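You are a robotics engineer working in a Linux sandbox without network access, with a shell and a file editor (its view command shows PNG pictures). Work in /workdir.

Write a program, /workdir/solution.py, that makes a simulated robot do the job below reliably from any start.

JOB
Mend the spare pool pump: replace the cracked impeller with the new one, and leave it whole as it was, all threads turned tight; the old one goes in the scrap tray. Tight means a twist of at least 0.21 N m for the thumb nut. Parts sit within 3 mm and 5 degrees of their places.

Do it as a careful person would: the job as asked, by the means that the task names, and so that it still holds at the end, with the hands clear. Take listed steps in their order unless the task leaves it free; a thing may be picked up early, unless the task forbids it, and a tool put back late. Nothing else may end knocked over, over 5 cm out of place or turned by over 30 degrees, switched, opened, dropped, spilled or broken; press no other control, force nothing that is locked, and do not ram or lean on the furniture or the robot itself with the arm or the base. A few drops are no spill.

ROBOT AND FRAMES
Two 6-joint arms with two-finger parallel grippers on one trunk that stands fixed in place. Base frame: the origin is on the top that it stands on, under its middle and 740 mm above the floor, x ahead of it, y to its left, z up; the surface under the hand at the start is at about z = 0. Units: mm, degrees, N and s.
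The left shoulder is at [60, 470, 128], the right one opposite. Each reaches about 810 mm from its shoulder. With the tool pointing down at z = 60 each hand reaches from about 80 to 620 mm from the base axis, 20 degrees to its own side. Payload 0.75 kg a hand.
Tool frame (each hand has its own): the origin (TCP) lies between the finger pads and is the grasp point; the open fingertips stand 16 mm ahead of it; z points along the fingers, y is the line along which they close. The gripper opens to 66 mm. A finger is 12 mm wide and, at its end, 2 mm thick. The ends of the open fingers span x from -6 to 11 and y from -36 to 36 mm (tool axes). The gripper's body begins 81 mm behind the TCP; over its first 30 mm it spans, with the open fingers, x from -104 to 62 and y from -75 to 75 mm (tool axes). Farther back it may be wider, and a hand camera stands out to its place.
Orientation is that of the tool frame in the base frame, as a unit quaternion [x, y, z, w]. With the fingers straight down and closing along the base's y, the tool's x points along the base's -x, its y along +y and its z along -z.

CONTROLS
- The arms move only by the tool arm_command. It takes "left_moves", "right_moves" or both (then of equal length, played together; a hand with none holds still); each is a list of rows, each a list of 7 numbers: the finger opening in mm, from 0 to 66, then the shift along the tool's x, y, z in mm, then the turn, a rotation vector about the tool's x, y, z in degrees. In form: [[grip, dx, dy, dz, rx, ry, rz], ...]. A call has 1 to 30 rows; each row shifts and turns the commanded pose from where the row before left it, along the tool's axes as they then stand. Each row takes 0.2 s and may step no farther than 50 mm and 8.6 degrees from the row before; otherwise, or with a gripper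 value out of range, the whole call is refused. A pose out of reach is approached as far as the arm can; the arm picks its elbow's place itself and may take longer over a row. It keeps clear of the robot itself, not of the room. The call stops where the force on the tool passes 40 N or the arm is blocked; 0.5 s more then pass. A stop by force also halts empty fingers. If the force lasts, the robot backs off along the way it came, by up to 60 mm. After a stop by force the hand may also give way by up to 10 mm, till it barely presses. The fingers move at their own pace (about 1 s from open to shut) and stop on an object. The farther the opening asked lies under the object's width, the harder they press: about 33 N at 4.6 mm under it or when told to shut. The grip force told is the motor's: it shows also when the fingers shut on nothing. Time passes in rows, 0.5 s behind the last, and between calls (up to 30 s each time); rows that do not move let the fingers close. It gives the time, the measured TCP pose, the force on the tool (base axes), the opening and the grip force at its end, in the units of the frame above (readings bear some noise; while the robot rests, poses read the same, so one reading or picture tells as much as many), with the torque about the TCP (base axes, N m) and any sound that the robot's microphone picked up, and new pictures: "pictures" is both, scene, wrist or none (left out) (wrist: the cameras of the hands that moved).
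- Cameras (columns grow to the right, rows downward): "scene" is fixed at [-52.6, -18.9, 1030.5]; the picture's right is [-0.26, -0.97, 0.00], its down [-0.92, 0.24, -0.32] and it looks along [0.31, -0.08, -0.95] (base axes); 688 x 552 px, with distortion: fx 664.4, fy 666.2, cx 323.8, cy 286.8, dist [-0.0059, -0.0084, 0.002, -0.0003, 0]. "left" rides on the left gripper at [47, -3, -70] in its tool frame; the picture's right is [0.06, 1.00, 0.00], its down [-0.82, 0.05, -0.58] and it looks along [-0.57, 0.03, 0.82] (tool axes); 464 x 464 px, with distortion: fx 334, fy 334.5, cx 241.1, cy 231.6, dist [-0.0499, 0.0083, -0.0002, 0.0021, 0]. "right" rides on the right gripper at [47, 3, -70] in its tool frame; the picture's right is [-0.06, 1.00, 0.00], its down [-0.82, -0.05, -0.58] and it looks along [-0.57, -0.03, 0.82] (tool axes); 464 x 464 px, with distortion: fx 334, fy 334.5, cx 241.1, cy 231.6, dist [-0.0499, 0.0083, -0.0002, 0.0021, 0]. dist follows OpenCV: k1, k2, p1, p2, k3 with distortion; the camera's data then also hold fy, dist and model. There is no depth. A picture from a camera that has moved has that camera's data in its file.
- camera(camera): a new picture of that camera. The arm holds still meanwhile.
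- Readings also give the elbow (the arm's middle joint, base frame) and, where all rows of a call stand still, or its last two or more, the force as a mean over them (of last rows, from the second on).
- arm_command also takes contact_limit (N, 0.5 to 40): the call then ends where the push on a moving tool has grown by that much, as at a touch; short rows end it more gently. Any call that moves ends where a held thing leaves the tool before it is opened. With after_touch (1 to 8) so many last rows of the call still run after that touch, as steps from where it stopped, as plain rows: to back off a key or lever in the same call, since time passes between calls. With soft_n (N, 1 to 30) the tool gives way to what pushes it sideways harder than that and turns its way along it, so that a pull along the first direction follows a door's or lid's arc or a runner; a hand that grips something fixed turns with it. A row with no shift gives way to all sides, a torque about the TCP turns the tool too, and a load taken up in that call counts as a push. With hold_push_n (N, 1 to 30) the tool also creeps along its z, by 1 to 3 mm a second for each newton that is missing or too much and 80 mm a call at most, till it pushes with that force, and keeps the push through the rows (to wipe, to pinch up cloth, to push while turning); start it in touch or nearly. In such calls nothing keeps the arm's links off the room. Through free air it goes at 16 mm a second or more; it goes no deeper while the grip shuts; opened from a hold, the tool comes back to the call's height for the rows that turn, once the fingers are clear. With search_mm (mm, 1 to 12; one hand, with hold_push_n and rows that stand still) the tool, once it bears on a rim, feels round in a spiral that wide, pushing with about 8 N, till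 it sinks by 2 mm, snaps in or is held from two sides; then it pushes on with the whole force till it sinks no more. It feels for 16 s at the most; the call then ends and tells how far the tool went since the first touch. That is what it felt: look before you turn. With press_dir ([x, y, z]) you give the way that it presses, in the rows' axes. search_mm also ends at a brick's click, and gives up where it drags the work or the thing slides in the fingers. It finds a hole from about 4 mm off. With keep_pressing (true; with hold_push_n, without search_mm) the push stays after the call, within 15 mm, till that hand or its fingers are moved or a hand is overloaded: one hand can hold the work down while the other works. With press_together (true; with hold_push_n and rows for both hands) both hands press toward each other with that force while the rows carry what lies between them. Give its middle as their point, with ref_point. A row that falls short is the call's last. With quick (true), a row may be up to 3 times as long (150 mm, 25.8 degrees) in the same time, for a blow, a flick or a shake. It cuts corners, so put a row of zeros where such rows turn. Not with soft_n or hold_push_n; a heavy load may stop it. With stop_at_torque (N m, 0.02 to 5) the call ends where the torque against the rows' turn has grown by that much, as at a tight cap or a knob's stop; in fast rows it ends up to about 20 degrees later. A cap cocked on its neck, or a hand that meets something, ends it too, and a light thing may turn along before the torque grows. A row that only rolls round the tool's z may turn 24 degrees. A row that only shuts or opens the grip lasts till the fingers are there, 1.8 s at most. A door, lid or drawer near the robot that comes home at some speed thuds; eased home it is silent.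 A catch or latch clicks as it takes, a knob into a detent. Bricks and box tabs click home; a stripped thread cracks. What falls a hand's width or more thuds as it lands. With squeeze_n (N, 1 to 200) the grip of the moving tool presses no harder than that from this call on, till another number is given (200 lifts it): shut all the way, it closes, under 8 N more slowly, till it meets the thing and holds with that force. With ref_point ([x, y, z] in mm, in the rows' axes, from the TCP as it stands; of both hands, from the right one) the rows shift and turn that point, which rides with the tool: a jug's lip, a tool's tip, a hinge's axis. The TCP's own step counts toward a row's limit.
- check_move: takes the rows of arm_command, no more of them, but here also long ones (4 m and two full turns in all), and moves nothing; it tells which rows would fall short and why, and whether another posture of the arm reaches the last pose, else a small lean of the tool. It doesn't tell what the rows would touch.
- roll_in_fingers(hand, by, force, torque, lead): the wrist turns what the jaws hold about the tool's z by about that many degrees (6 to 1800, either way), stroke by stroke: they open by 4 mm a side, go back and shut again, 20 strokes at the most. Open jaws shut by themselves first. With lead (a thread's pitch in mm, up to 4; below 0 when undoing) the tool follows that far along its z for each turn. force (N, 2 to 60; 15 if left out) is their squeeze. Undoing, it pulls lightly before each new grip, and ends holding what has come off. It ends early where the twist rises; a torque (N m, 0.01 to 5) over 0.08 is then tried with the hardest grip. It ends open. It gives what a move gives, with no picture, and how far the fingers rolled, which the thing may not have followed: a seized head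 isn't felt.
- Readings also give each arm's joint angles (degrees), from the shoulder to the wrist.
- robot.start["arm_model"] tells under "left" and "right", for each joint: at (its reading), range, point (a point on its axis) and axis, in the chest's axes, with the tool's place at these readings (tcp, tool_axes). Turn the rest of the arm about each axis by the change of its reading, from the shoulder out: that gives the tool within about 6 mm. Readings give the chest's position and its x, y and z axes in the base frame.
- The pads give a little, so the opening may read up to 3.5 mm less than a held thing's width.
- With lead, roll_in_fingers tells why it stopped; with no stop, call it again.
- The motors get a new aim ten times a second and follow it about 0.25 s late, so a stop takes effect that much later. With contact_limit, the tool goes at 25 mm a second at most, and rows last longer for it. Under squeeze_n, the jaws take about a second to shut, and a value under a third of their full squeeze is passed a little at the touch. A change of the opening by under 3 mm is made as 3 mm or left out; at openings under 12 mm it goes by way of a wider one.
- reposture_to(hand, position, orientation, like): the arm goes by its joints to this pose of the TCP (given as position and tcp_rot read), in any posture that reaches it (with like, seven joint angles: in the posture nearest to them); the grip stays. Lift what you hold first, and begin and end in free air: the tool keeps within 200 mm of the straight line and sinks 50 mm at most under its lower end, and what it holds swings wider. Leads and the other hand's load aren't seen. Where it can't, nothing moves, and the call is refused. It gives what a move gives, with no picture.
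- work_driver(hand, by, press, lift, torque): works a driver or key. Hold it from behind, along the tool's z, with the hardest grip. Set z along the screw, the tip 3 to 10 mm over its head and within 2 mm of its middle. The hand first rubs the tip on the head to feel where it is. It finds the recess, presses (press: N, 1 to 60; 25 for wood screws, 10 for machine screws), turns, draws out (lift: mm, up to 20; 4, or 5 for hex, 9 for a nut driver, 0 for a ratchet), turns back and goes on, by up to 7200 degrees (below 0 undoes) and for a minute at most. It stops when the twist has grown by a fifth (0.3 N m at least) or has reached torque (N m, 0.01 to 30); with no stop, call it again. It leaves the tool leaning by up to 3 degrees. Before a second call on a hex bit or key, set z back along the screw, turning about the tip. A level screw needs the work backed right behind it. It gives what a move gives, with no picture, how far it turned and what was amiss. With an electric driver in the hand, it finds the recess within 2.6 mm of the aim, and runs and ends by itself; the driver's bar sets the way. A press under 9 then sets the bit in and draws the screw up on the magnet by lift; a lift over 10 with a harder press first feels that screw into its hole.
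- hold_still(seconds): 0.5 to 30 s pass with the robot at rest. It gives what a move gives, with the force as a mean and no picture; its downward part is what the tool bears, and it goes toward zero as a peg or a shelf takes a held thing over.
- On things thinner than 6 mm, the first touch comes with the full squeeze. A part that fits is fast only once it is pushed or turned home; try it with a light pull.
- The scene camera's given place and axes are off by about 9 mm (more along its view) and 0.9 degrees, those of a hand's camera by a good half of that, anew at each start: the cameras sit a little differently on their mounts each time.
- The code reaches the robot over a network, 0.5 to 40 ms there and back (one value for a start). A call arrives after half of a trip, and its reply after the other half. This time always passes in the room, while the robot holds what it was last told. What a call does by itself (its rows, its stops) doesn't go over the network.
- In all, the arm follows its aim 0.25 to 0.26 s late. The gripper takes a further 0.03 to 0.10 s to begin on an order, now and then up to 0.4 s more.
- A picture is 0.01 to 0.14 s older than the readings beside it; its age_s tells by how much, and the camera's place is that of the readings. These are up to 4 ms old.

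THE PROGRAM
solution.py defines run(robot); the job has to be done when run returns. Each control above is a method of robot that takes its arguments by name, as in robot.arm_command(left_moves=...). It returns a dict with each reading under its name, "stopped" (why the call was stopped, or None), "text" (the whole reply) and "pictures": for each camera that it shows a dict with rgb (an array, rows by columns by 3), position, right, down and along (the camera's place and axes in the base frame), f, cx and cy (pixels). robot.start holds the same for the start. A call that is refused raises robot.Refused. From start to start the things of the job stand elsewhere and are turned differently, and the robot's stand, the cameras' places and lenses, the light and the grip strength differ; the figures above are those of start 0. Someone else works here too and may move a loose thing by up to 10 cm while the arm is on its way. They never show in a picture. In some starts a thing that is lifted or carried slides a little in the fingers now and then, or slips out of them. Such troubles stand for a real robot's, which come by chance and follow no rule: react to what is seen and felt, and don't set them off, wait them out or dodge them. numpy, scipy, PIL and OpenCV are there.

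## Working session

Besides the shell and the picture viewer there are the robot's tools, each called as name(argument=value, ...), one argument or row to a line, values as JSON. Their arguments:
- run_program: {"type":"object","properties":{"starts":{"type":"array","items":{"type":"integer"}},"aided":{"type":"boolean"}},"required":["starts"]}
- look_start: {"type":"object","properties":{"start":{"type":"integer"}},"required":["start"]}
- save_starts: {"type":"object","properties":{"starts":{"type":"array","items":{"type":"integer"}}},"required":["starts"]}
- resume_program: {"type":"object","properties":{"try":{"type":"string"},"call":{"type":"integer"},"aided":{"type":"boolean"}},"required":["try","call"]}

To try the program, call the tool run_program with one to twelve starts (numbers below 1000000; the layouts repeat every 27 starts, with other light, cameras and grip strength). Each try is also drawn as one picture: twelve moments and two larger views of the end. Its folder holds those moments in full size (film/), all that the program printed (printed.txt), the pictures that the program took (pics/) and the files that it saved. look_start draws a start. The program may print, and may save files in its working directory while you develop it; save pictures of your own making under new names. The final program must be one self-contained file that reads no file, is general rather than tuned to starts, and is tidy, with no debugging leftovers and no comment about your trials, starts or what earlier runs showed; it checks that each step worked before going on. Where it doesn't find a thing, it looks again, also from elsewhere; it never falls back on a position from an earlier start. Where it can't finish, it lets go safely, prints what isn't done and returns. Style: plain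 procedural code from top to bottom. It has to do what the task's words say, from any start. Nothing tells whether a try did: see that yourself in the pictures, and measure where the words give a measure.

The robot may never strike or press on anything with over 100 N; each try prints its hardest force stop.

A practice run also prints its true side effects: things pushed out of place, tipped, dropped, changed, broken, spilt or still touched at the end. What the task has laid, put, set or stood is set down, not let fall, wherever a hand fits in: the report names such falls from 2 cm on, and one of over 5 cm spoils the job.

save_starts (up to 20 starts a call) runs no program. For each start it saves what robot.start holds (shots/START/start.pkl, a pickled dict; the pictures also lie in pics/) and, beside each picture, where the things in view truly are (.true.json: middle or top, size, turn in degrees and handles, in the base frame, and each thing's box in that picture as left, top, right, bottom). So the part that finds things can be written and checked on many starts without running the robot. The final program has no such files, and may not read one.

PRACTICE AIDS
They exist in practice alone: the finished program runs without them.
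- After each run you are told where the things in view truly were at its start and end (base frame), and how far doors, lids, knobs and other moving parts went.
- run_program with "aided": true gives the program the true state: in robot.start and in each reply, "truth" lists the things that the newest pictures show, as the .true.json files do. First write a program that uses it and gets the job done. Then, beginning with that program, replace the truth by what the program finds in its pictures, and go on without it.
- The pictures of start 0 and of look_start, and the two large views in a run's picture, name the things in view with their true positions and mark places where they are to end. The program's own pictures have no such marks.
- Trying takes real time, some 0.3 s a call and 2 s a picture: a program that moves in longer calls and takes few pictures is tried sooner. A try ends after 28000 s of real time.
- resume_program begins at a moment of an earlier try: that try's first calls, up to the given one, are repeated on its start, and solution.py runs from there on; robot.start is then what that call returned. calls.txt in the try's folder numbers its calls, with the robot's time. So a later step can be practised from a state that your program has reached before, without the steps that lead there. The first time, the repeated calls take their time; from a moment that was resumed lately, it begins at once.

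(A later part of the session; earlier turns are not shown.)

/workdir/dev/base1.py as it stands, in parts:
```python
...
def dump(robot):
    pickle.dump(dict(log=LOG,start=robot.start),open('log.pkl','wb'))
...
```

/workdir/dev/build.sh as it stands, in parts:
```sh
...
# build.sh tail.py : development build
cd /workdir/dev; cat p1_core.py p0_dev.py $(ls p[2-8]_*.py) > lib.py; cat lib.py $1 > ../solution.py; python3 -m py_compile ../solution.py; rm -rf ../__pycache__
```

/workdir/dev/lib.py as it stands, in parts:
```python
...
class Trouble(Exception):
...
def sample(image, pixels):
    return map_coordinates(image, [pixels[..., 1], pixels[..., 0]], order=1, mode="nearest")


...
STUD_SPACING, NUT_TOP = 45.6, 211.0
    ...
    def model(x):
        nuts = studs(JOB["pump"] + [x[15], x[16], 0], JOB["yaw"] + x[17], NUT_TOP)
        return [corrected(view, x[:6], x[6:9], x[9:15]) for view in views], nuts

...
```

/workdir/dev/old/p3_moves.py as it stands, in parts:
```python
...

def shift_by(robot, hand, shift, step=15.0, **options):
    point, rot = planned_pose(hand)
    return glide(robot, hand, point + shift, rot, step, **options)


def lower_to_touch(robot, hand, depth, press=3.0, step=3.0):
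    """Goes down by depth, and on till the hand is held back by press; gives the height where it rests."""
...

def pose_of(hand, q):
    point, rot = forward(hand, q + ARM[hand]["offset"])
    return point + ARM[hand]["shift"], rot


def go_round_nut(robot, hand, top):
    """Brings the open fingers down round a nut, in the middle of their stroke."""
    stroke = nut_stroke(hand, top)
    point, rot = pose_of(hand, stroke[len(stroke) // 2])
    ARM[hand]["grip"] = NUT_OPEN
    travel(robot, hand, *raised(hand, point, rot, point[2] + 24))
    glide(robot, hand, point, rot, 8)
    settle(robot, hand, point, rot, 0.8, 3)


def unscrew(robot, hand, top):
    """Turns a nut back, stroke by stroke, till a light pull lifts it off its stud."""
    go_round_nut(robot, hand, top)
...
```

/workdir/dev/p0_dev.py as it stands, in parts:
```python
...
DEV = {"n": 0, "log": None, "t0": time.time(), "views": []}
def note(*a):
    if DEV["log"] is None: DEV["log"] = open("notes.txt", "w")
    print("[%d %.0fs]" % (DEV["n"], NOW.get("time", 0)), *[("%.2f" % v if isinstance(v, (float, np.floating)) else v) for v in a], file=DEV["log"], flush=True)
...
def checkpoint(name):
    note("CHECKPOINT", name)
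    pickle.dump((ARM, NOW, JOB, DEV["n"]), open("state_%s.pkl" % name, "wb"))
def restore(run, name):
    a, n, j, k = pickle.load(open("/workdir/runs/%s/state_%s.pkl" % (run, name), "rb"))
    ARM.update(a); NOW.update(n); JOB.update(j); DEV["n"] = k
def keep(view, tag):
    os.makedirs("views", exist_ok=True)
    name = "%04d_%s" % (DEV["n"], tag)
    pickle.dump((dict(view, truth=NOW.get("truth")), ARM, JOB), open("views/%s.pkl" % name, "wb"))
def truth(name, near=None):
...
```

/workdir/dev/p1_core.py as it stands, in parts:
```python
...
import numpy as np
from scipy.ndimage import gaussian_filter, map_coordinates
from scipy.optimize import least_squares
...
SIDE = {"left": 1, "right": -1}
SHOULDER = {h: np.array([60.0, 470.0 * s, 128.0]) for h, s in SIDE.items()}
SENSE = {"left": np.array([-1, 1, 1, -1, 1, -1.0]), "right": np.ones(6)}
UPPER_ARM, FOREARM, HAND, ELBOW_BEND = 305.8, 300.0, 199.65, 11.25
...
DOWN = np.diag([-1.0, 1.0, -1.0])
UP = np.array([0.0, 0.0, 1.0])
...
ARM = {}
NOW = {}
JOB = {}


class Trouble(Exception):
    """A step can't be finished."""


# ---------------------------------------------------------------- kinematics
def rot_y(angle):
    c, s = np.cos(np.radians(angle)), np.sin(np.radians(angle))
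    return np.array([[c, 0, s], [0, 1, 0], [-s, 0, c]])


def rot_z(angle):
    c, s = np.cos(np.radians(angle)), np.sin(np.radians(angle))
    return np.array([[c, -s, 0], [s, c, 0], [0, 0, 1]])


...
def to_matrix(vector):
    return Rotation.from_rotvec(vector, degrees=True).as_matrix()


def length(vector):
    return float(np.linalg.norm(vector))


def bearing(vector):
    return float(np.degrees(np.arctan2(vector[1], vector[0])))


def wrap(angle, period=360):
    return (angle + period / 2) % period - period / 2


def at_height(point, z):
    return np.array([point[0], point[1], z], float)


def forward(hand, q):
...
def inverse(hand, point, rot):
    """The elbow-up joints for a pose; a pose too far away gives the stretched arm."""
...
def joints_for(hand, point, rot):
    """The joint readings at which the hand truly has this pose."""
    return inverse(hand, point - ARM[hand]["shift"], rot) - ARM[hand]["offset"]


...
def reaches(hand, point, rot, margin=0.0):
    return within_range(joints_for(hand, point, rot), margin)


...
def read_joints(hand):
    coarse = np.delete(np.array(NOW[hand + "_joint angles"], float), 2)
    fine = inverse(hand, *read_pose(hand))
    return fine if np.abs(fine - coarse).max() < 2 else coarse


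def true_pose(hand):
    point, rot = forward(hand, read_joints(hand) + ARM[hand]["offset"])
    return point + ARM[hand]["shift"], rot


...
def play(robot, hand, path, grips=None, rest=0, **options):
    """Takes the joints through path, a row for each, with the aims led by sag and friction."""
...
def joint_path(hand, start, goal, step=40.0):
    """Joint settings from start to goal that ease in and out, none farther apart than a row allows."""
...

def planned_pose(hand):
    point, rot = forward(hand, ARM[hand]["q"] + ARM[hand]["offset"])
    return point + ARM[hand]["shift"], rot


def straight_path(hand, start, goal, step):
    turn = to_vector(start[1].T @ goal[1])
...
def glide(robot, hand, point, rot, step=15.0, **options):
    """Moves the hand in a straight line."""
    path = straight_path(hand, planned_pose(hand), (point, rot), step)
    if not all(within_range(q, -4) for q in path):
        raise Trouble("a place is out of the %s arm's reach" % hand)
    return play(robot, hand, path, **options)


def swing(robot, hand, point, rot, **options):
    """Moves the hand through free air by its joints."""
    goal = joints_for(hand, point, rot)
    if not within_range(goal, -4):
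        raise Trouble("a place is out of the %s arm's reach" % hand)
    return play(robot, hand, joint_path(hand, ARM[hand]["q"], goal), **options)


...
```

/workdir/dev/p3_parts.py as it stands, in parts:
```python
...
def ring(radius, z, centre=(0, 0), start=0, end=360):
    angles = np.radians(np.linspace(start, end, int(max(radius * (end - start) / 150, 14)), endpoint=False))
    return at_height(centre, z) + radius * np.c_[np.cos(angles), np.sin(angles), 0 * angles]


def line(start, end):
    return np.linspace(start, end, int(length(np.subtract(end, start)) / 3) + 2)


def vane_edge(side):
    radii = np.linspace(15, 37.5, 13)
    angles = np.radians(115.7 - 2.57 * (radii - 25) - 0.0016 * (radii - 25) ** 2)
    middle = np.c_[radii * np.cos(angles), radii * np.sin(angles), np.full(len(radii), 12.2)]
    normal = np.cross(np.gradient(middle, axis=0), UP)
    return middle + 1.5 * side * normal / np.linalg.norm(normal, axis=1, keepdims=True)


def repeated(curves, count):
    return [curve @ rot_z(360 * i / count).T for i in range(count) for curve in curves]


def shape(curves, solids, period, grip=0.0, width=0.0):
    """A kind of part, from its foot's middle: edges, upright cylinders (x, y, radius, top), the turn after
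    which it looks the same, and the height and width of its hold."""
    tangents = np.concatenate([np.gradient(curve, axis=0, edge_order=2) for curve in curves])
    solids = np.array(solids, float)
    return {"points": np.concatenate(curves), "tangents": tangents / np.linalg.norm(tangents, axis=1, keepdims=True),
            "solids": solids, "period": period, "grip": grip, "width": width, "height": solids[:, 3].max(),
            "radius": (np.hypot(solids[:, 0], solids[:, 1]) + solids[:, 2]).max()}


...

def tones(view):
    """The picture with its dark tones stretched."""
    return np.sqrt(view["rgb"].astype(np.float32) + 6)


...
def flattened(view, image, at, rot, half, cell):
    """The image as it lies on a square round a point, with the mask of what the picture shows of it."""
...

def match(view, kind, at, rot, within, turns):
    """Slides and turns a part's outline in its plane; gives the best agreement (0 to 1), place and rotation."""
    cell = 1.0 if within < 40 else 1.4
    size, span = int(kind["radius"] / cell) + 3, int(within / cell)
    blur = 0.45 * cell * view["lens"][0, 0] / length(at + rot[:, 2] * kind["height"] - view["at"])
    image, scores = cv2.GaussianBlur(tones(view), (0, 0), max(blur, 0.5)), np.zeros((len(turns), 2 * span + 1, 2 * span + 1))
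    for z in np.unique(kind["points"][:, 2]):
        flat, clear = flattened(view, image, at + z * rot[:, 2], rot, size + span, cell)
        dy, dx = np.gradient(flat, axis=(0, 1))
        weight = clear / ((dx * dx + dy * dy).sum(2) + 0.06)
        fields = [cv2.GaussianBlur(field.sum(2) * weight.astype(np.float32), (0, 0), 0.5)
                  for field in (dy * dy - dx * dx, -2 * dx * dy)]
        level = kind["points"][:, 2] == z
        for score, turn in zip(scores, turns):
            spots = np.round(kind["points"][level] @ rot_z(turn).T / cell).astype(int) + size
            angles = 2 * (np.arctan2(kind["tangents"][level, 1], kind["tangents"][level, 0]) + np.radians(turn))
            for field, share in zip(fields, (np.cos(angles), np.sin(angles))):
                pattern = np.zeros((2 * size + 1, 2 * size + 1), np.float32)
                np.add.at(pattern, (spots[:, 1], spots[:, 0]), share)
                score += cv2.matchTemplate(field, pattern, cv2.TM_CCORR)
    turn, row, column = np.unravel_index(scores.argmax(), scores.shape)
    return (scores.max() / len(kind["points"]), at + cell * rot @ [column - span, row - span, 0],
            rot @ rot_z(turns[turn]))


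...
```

View /workdir/pics/m.png

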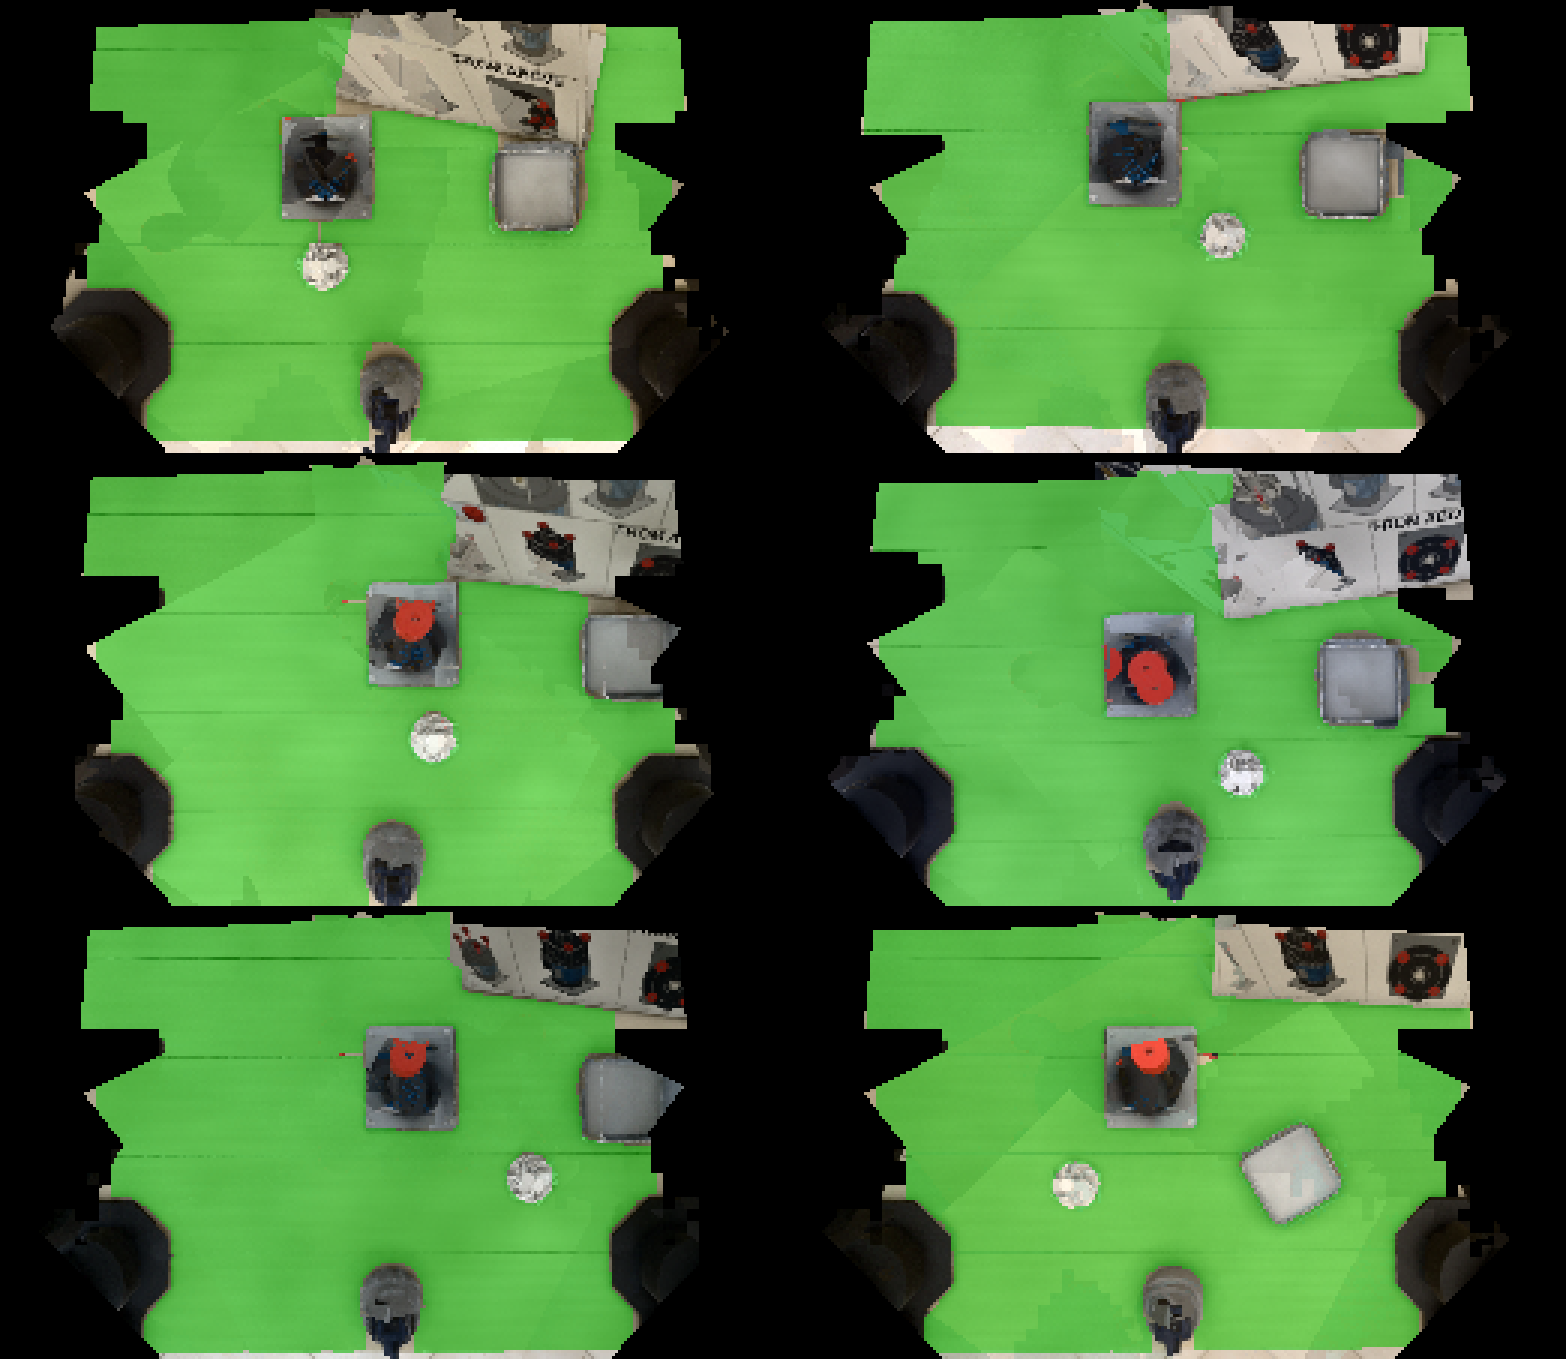

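```bash
cd /workdir/dev; python3 - <<'E'
s=open('p1_core.py').read()
s=s.replace('''JOB = {}


class Trouble(Exception):
    """A step can't be finished."""
''','''JOB = {}
PARTS = {}


class Trouble(Exception):
    """A step can't be finished."""
''')
s=s.replace('''def true_pose(hand):
    point, rot = forward(hand, read_joints(hand) + ARM[hand]["offset"])
    return point + ARM[hand]["shift"], rot
''','''def pose_of(hand, q):
    point, rot = forward(hand, q + ARM[hand]["offset"])
    return point + ARM[hand]["shift"], rot


def true_pose(hand):
    return pose_of(hand, read_joints(hand))


def planned_pose(hand):
    return pose_of(hand, ARM[hand]["q"])


def lag(hand):
    """How far the hand is held off its planned place."""
    return true_pose(hand)[0] - planned_pose(hand)[0]
''')
s=s.replace('''def planned_pose(hand):
    point, rot = forward(hand, ARM[hand]["q"] + ARM[hand]["offset"])
    return point + ARM[hand]["shift"], rot


''','')
s=s.replace('''def swing(robot''','''def shift_by(robot, hand, shift, step=15.0, **options):
    point, rot = planned_pose(hand)
    return glide(robot, hand, point + shift, rot, step, **options)


def swing(robot''')
s=s.replace("from scipy.ndimage import gaussian_filter, map_coordinates","from scipy.ndimage import distance_transform_edt, gaussian_filter, map_coordinates")
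open('p1_core.py','w').write(s)
s=open('p0_dev.py').read()
s=s.replace('pickle.dump((ARM, NOW, JOB, DEV["n"])','pickle.dump((ARM, NOW, dict(JOB, PARTS=PARTS), DEV["n"])')
s=s.replace('ARM.update(a); NOW.update(n); JOB.update(j); DEV["n"] = k','''ARM.update(a); NOW.update(n); PARTS.update(j.pop("PARTS", {})); JOB.update(j); DEV["n"] = k
    for p in PARTS.values(): p["kind"] = {"nut": NUT, "impeller": IMPELLER, "diffuser": DIFFUSER, "housing": HOUSING, "tray": TRAY}[p["kind"]["name"]]''')
s=s.replace('pickle.dump((dict(view, truth=NOW.get("truth")), ARM, JOB)','pickle.dump((dict(view, truth=NOW.get("truth")), ARM, dict({k: v for k, v in JOB.items() if k not in ("bare", "seen", "strange", "free")}, PARTS={n: dict(p, kind=p["kind"]["name"]) for n, p in PARTS.items()}))')
open('p0_dev.py','w').write(s)

s=open('p3_parts.py').read()
a=s.index('def shape'); b=s.index('def tones')
s=s[:a]+'''def shape(name, curves, solids, **facts):
    """A kind of part, from its foot's middle: its edges and its upright cylinders (x, y, radius, top)."""
    tangents = np.concatenate([np.gradient(curve, axis=0, edge_order=2) for curve in curves])
    solids = np.array(solids, float)
    return dict(facts, name=name, points=np.concatenate(curves), solids=solids, height=solids[:, 3].max(),
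                tangents=tangents / np.linalg.norm(tangents, axis=1, keepdims=True),
                radius=(np.hypot(solids[:, 0], solids[:, 1]) + solids[:, 2]).max())


# period: the turn after which its edges look the same; fits: that after which it fits its seat again;
# grip, width: the height and width of its hold; foot, entry: its foot's height when seated and when it first
# meets its guides; likeness: the agreement from which a match counts.
BOSSES = STUD_SPACING * np.array([[-1, 1], [1, 1], [1, -1], [-1, -1]])
NUT = shape("nut", [ring(14.6, 19, end=180), ring(14.6, 19, start=180), ring(3.2, 19)], [(0, 0, 14.6, 19)],
            period=1, fits=1, grip=13, width=29, foot=192, entry=202, likeness=0.3)
IMPELLER = shape("impeller", [ring(9.5, 31.3), ring(11.55, 29.2), ring(40.1, 3.1)]
                 + repeated([vane_edge(-1), vane_edge(1)], 6), [(0, 0, 40.1, 3.1), (0, 0, 11.55, 29.2)],
                 period=60, fits=60, grip=24, width=23, foot=142, entry=163, likeness=0.42)
DIFFUSER = shape("diffuser", [ring(14.85, 46.3), ring(19.7, 46.3), ring(46, 25.9)]
                 + repeated([line((25, side, 28.5), (42, side, 28.5)) for side in (-0.9, 0.9)], 12),
                 [(0, 0, 46, 25.9), (0, 0, 19.7, 46.3)],
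                 period=30, fits=360, grip=40, width=40, foot=138, entry=160, likeness=0.3)
HOUSING = shape("housing", [ring(15.9, 86), ring(23.8, 86)]
                + repeated([ring(54.4, 53.7, start=-34, end=36), ring(3.65, 53.7, BOSSES[1]),
                            ring(8.8, 53.7, BOSSES[1], -80, 170)], 4),
                [(0, 0, 54.4, 53.7), (0, 0, 23.8, 86), (-66, 0, 17, 49)] + [(x, y, 8.8, 53.7) for x, y in BOSSES],
                period=90, fits=360, grip=69, width=48, foot=138, entry=202, likeness=0.3)
TRAY = shape("tray", repeated([line((half, -52, 30), (half, 52, 30)) for half in (62, 65)], 4), [(0, 0, 86, 30)],
             period=90, grip=30, likeness=0.6)


'''+s[b:]
s=s.replace('''def match(view, kind, at, rot, within, turns):
    """Slides and turns a part's outline in its plane; gives the best agreement (0 to 1), place and rotation."""''','''def match(view, kind, at, rot, within, turns, taken=()):
    """Slides and turns a part's outline in its plane, not onto the taken places; gives the best agreement
    (0 to 1), place and rotation."""''')
s=s.replace('''    turn, row, column = np.unravel''','''    columns, rows = np.meshgrid(*[cell * np.arange(-span, span + 1)] * 2)
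    for x, y, _ in [(place - at) @ rot for place in taken]:
        scores[:, np.hypot(columns - x, rows - y) < 25] = 0
    turn, row, column = np.unravel''')
open('p3_parts.py','w').write(s)
E
cat > p4_plan.py <<'E'


# ---------------------------------------------------------------- room to move

MAP_CELL, MAP_HALF = 5.0, 130
MAP = np.stack(np.meshgrid(*[MAP_CELL * np.arange(-MAP_HALF, MAP_HALF + 1)] * 2), -1)
CLEAR_HEIGHT = 262.0
PAD = np.array([3.5, 0, 7.0])


def map_table(view):
    """Marks where a view shows bare table, which is its commonest light colour."""
    flat, clear = flattened(view, cv2.medianBlur(view["rgb"], 5), np.zeros(3), np.eye(3), MAP_HALF, MAP_CELL)
    colour = np.log(flat + 8.0) @ np.array([[1, 0, -1], [1, -2, 1], [1 / 3] * 3]).T
    light = clear & (colour[..., 2] > np.percentile(colour[clear, 2], 75) - 0.5)
    bare = clear & np.all(np.abs(colour - np.median(colour[light], 0)) < [0.075, 0.06, 0.45], -1)
    JOB["bare"] = JOB.get("bare", False) | (cv2.morphologyEx(bare.astype(np.uint8), cv2.MORPH_OPEN, np.ones((7, 7))) > 0)
    JOB["seen"] = JOB.get("seen", False) | clear


def finish_map():
    """Works out how far each spot is from the bare table's border, and from things that have no model."""
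    known, bare = np.zeros(MAP.shape[:2], bool), JOB["bare"].copy()
    for x, y, radius, _ in obstacles():
        known |= np.linalg.norm(MAP - [x, y], axis=2) < radius + 12
    bare |= np.linalg.norm(MAP - PARTS["new impeller"]["at"][:2], axis=2) < IMPELLER["radius"] + 15
    strange = cv2.morphologyEx((JOB["seen"] & ~bare & ~known).astype(np.uint8), cv2.MORPH_OPEN, np.ones((8, 8)))
    JOB["free"] = MAP_CELL * distance_transform_edt(cv2.morphologyEx(bare.astype(np.uint8), cv2.MORPH_CLOSE, np.ones((3, 3))))
    JOB["strange"] = MAP_CELL * distance_transform_edt(strange == 0)


def on_map(name, points):
    return sample(JOB[name], points[..., :2] / MAP_CELL + MAP_HALF)


def obstacles(*skipped):
    """The pump, the robot's stand and the parts on the table as upright cylinders (x, y, radius, top)."""
    fixed = [(*JOB["pump"][:2], 88, 145), (*JOB["pump"][:2], 78, 215), (0, 0, 40, 900)]
    fixed += [(*shoulder[:2], *size) for shoulder in SHOULDER.values() for size in ((110, 30), (60, 220))]
    return np.array(fixed + [(*part["at"][:2], part["kind"]["radius"], part["kind"]["height"])
                             for name, part in PARTS.items() if part["where"] == "table" and name not in skipped])


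def arm_balls(hand, point, rot, width):
    """Balls (x, y, z, radius) that hold the open fingers, the gripper, its camera, the wrist and the forearm."""
    balls = np.array([(4, side * (width / 2 + out), z, radius) for side in (-1, 1)
                      for out, z, radius in ((2, 10, 7), (5, -8, 14), (8, -40, 28))]
                     + [(0, y, -91, 27) for y in (-56, -19, 19, 56)] + [(0, 0, z, 42) for z in (-130, -170, -210)]
                     + [(53, 0, -81, 20), (-50, 0, -118, 44), (-90, 0, -118, 44)], float)
    a = inverse(hand, point, rot) * SENSE[hand]
    back = -(rot_z(a[0]) @ rot_y(a[1] + a[2]))[:, 2]
    forearm = point - HAND * rot[:, 2] + np.outer([60, 120, 180, 240], back)
    return np.r_[np.c_[point + balls[:, :3] @ rot.T, balls[:, 3]], np.c_[forearm, [36] * 4]]


def raised(hand, point, rot, z):
    """The pose at the height z over a point, leaned outward as far as the arm needs."""
    across = np.cross(point - SHOULDER[hand], UP)
    for lean in np.arange(0, 60, 2.0):
        leaned = to_matrix(across / length(across) * lean) @ rot
        if reaches(hand, at_height(point, z), leaned):
            return at_height(point, z), leaned
    return None


def ascent(hand, point, rot, z, step=30.0):
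    """The poses on the way straight up to the height z; None stands for those out of reach."""
    return [raised(hand, point, rot, level)
            for level in np.linspace(point[2], z, int(np.ceil(max(z - point[2], 0) / step)) + 1)[1:]]


def clear_height(kind):
    """How high the hand carries a part of this kind."""
    return max(CLEAR_HEIGHT, 228.0 + kind["grip"])


def awkwardness(hand, name, point, rot, *skipped):
    """Grows as the hand, at a part on the table or on its way up from there, comes near other things."""
    kind = PARTS[name]["kind"]
    if not (reaches(hand, point, rot, 6) and reaches(hand, point + 40 * UP, rot, 2)):
        return np.inf
    poses = [(point, rot)] + ascent(hand, point, rot, clear_height(kind), 90)
    if any(pose is None for pose in poses):
        return np.inf
    balls, things = np.concatenate([arm_balls(hand, *pose, kind["width"] + 16) for pose in poses]), obstacles(name, *skipped)
    aside = np.maximum(np.linalg.norm(balls[:, None, :2] - things[:, :2], axis=2) - things[:, 2], 0)
    room = (np.hypot(aside, np.maximum(balls[:, None, 2] - things[:, 3], 0)) - balls[:, 3:]).min()
    low = balls[balls[:, 2] - balls[:, 3] < 270]
    strange = (on_map("strange", low) + 0.15 * low[:, 2] - low[:, 3]).min()
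    return (max(30 - room, 0) / 8) ** 2 + (max(40 - strange, 0) / 14) ** 2


def travel(robot, hand, point, rot, clear=CLEAR_HEIGHT):
    """Goes straight up to the clear height, across, and straight down to the pose."""
    start = planned_pose(hand)
    up, down = ascent(hand, *start, clear), ascent(hand, point, rot, clear)[::-1] + [(point, rot)]
    if any(pose is None for pose in up + down) or not reaches(hand, point, rot, -4):
        raise Trouble("a place is out of the %s arm's reach" % hand)
    up, down = [joints_for(hand, *pose) for pose in up], [joints_for(hand, *pose) for pose in down]
    if play(robot, hand, up + joint_path(hand, (up or [ARM[hand]["q"]])[-1], down[0]) + down[1:])["stopped"]:
        raise Trouble("the %s hand was stopped on its way" % hand)


def go_home(robot, hand):
    home = np.array([300.0, 470 * SIDE[hand], 330])
    if length(planned_pose(hand)[0] - home) > 40:
        travel(robot, hand, home, DOWN)


def other(hand):
    return "right" if hand == "left" else "left"


# ---------------------------------------------------------------- holds and places

def hold_for(kind, heading, tilt, pad=PAD):
    """A part's pose in the tool's frame, for fingers that lean by tilt toward a heading of the part."""
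    rot = (rot_z(heading) @ rot_y(-tilt) @ DOWN).T
    return pad - kind["grip"] * rot[:, 2], rot


def tool_for(at, rot, hold):
    """The tool's pose at which a held part has this pose."""
    tool = rot @ hold[1].T
    return at - tool @ hold[0], tool


def turned_to(hand, at, rot, hold, turn=0.0, period=1e-6):
    """A part's pose, spun by whole periods so that the hand is turned from its outward heading by about turn."""
    off = wrap(bearing(-tool_for(at, rot, hold)[1][:, 0]) - bearing(at - SHOULDER[hand]) - turn)
    return at, rot_z(wrap(off, period) - off) @ rot


def seat_strain(hand, name, hold):
    """How badly a hold suits the way between the part's seat and the end of its guides."""
    kind = PARTS[name]["kind"]
    at, rot = turned_to(hand, *PARTS[name]["seat"], hold, period=kind["fits"])
    point, tool = tool_for(at, rot, hold)
    if not (reaches(hand, point, tool, 4) and reaches(hand, point + (kind["entry"] + 14 - kind["foot"]) * UP, tool, 4)):
        return np.inf
    return (wrap(bearing(-tool[:, 0]) - bearing(at - SHOULDER[hand])) / 25) ** 2


def best_hold(hand, name, to_seat):
    """The hold by which a hand best takes a part from where it is, and how awkward that is."""
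    part, best = PARTS[name], (np.inf, None)
    tilts, pad = (0, 5, 10, 15, 20, 25, 30), PAD
    if part["kind"] is NUT and to_seat:
        tilt, pad, _ = nut_grip(hand, name)
        tilts, to_seat = (tilt,), False
    outward = bearing(part["at"] - SHOULDER[hand]) - bearing(part["rot"][:, 0])
    for tilt in tilts:
        for turn in sorted(range(-170, 171, 10), key=abs):
            hold, cost = hold_for(part["kind"], outward + turn, tilt, pad), tilt / 6 + abs(turn) / 120
            if cost < best[0] and (to_seat or part["where"] == "pump"):
                cost += seat_strain(hand, name, hold)
            if cost < best[0] and part["where"] != "pump":
                cost += awkwardness(hand, name, *tool_for(part["at"], part["rot"], hold), *part.get("within", ()))
            if cost < best[0]:
                best = cost, hold
    return best


def best_turn(hand, name, at, *skipped):
    """The upright pose at a spot in which the held part is best set down, and how awkward that is."""
    hold = PARTS[name]["hold"]
    poses = [(abs(turn) / 120, turned_to(hand, at, np.eye(3), hold, turn)) for turn in range(-150, 151, 25)]
    return min(((cost + awkwardness(hand, name, *tool_for(*pose, hold), *skipped), pose) for cost, pose in poses),
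               key=lambda choice: choice[0])


def parking_place(hand, name, for_both):
    """A pose on the bare table for the held part, well apart from all else; if need be in both hands' reach."""
    radius, things = PARTS[name]["kind"]["radius"], obstacles(name)
    spots = MAP[::3, ::3].reshape(-1, 2)
    room = np.minimum(on_map("free", spots) + 15,
                      (np.linalg.norm(spots[:, None] - things[:, :2], axis=2) - things[:, 2]).min(1)) - radius
    cost = (np.maximum(65 - room, 0) / 20) ** 2 + np.linalg.norm(spots - JOB["pump"][:2], axis=1) / 200
    for one in SIDE if for_both else [hand]:
        reach = np.linalg.norm(spots - SHOULDER[one][:2], axis=1)
        cost += (np.maximum(reach - (500 if for_both else 430), 0) / 25) ** 2 + (np.maximum(250 - reach, 0) / 25) ** 2
    best = (np.inf, None)
    for i in np.argsort(np.where(room > 22, cost, np.inf))[:60]:
        if cost[i] < best[0] - 0.2 and room[i] > 22:
            extra, pose = best_turn(hand, name, at_height(spots[i], 0))
            best = min(best, (cost[i] + extra, pose), key=lambda choice: choice[0])
    note("parking", name, best[0], best[1] and best[1][0])  # DEV
    if best[0] > 40:
        raise Trouble("there is no room to put down the " + name)
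    return best[1]
E
```

```text
(no output)
```

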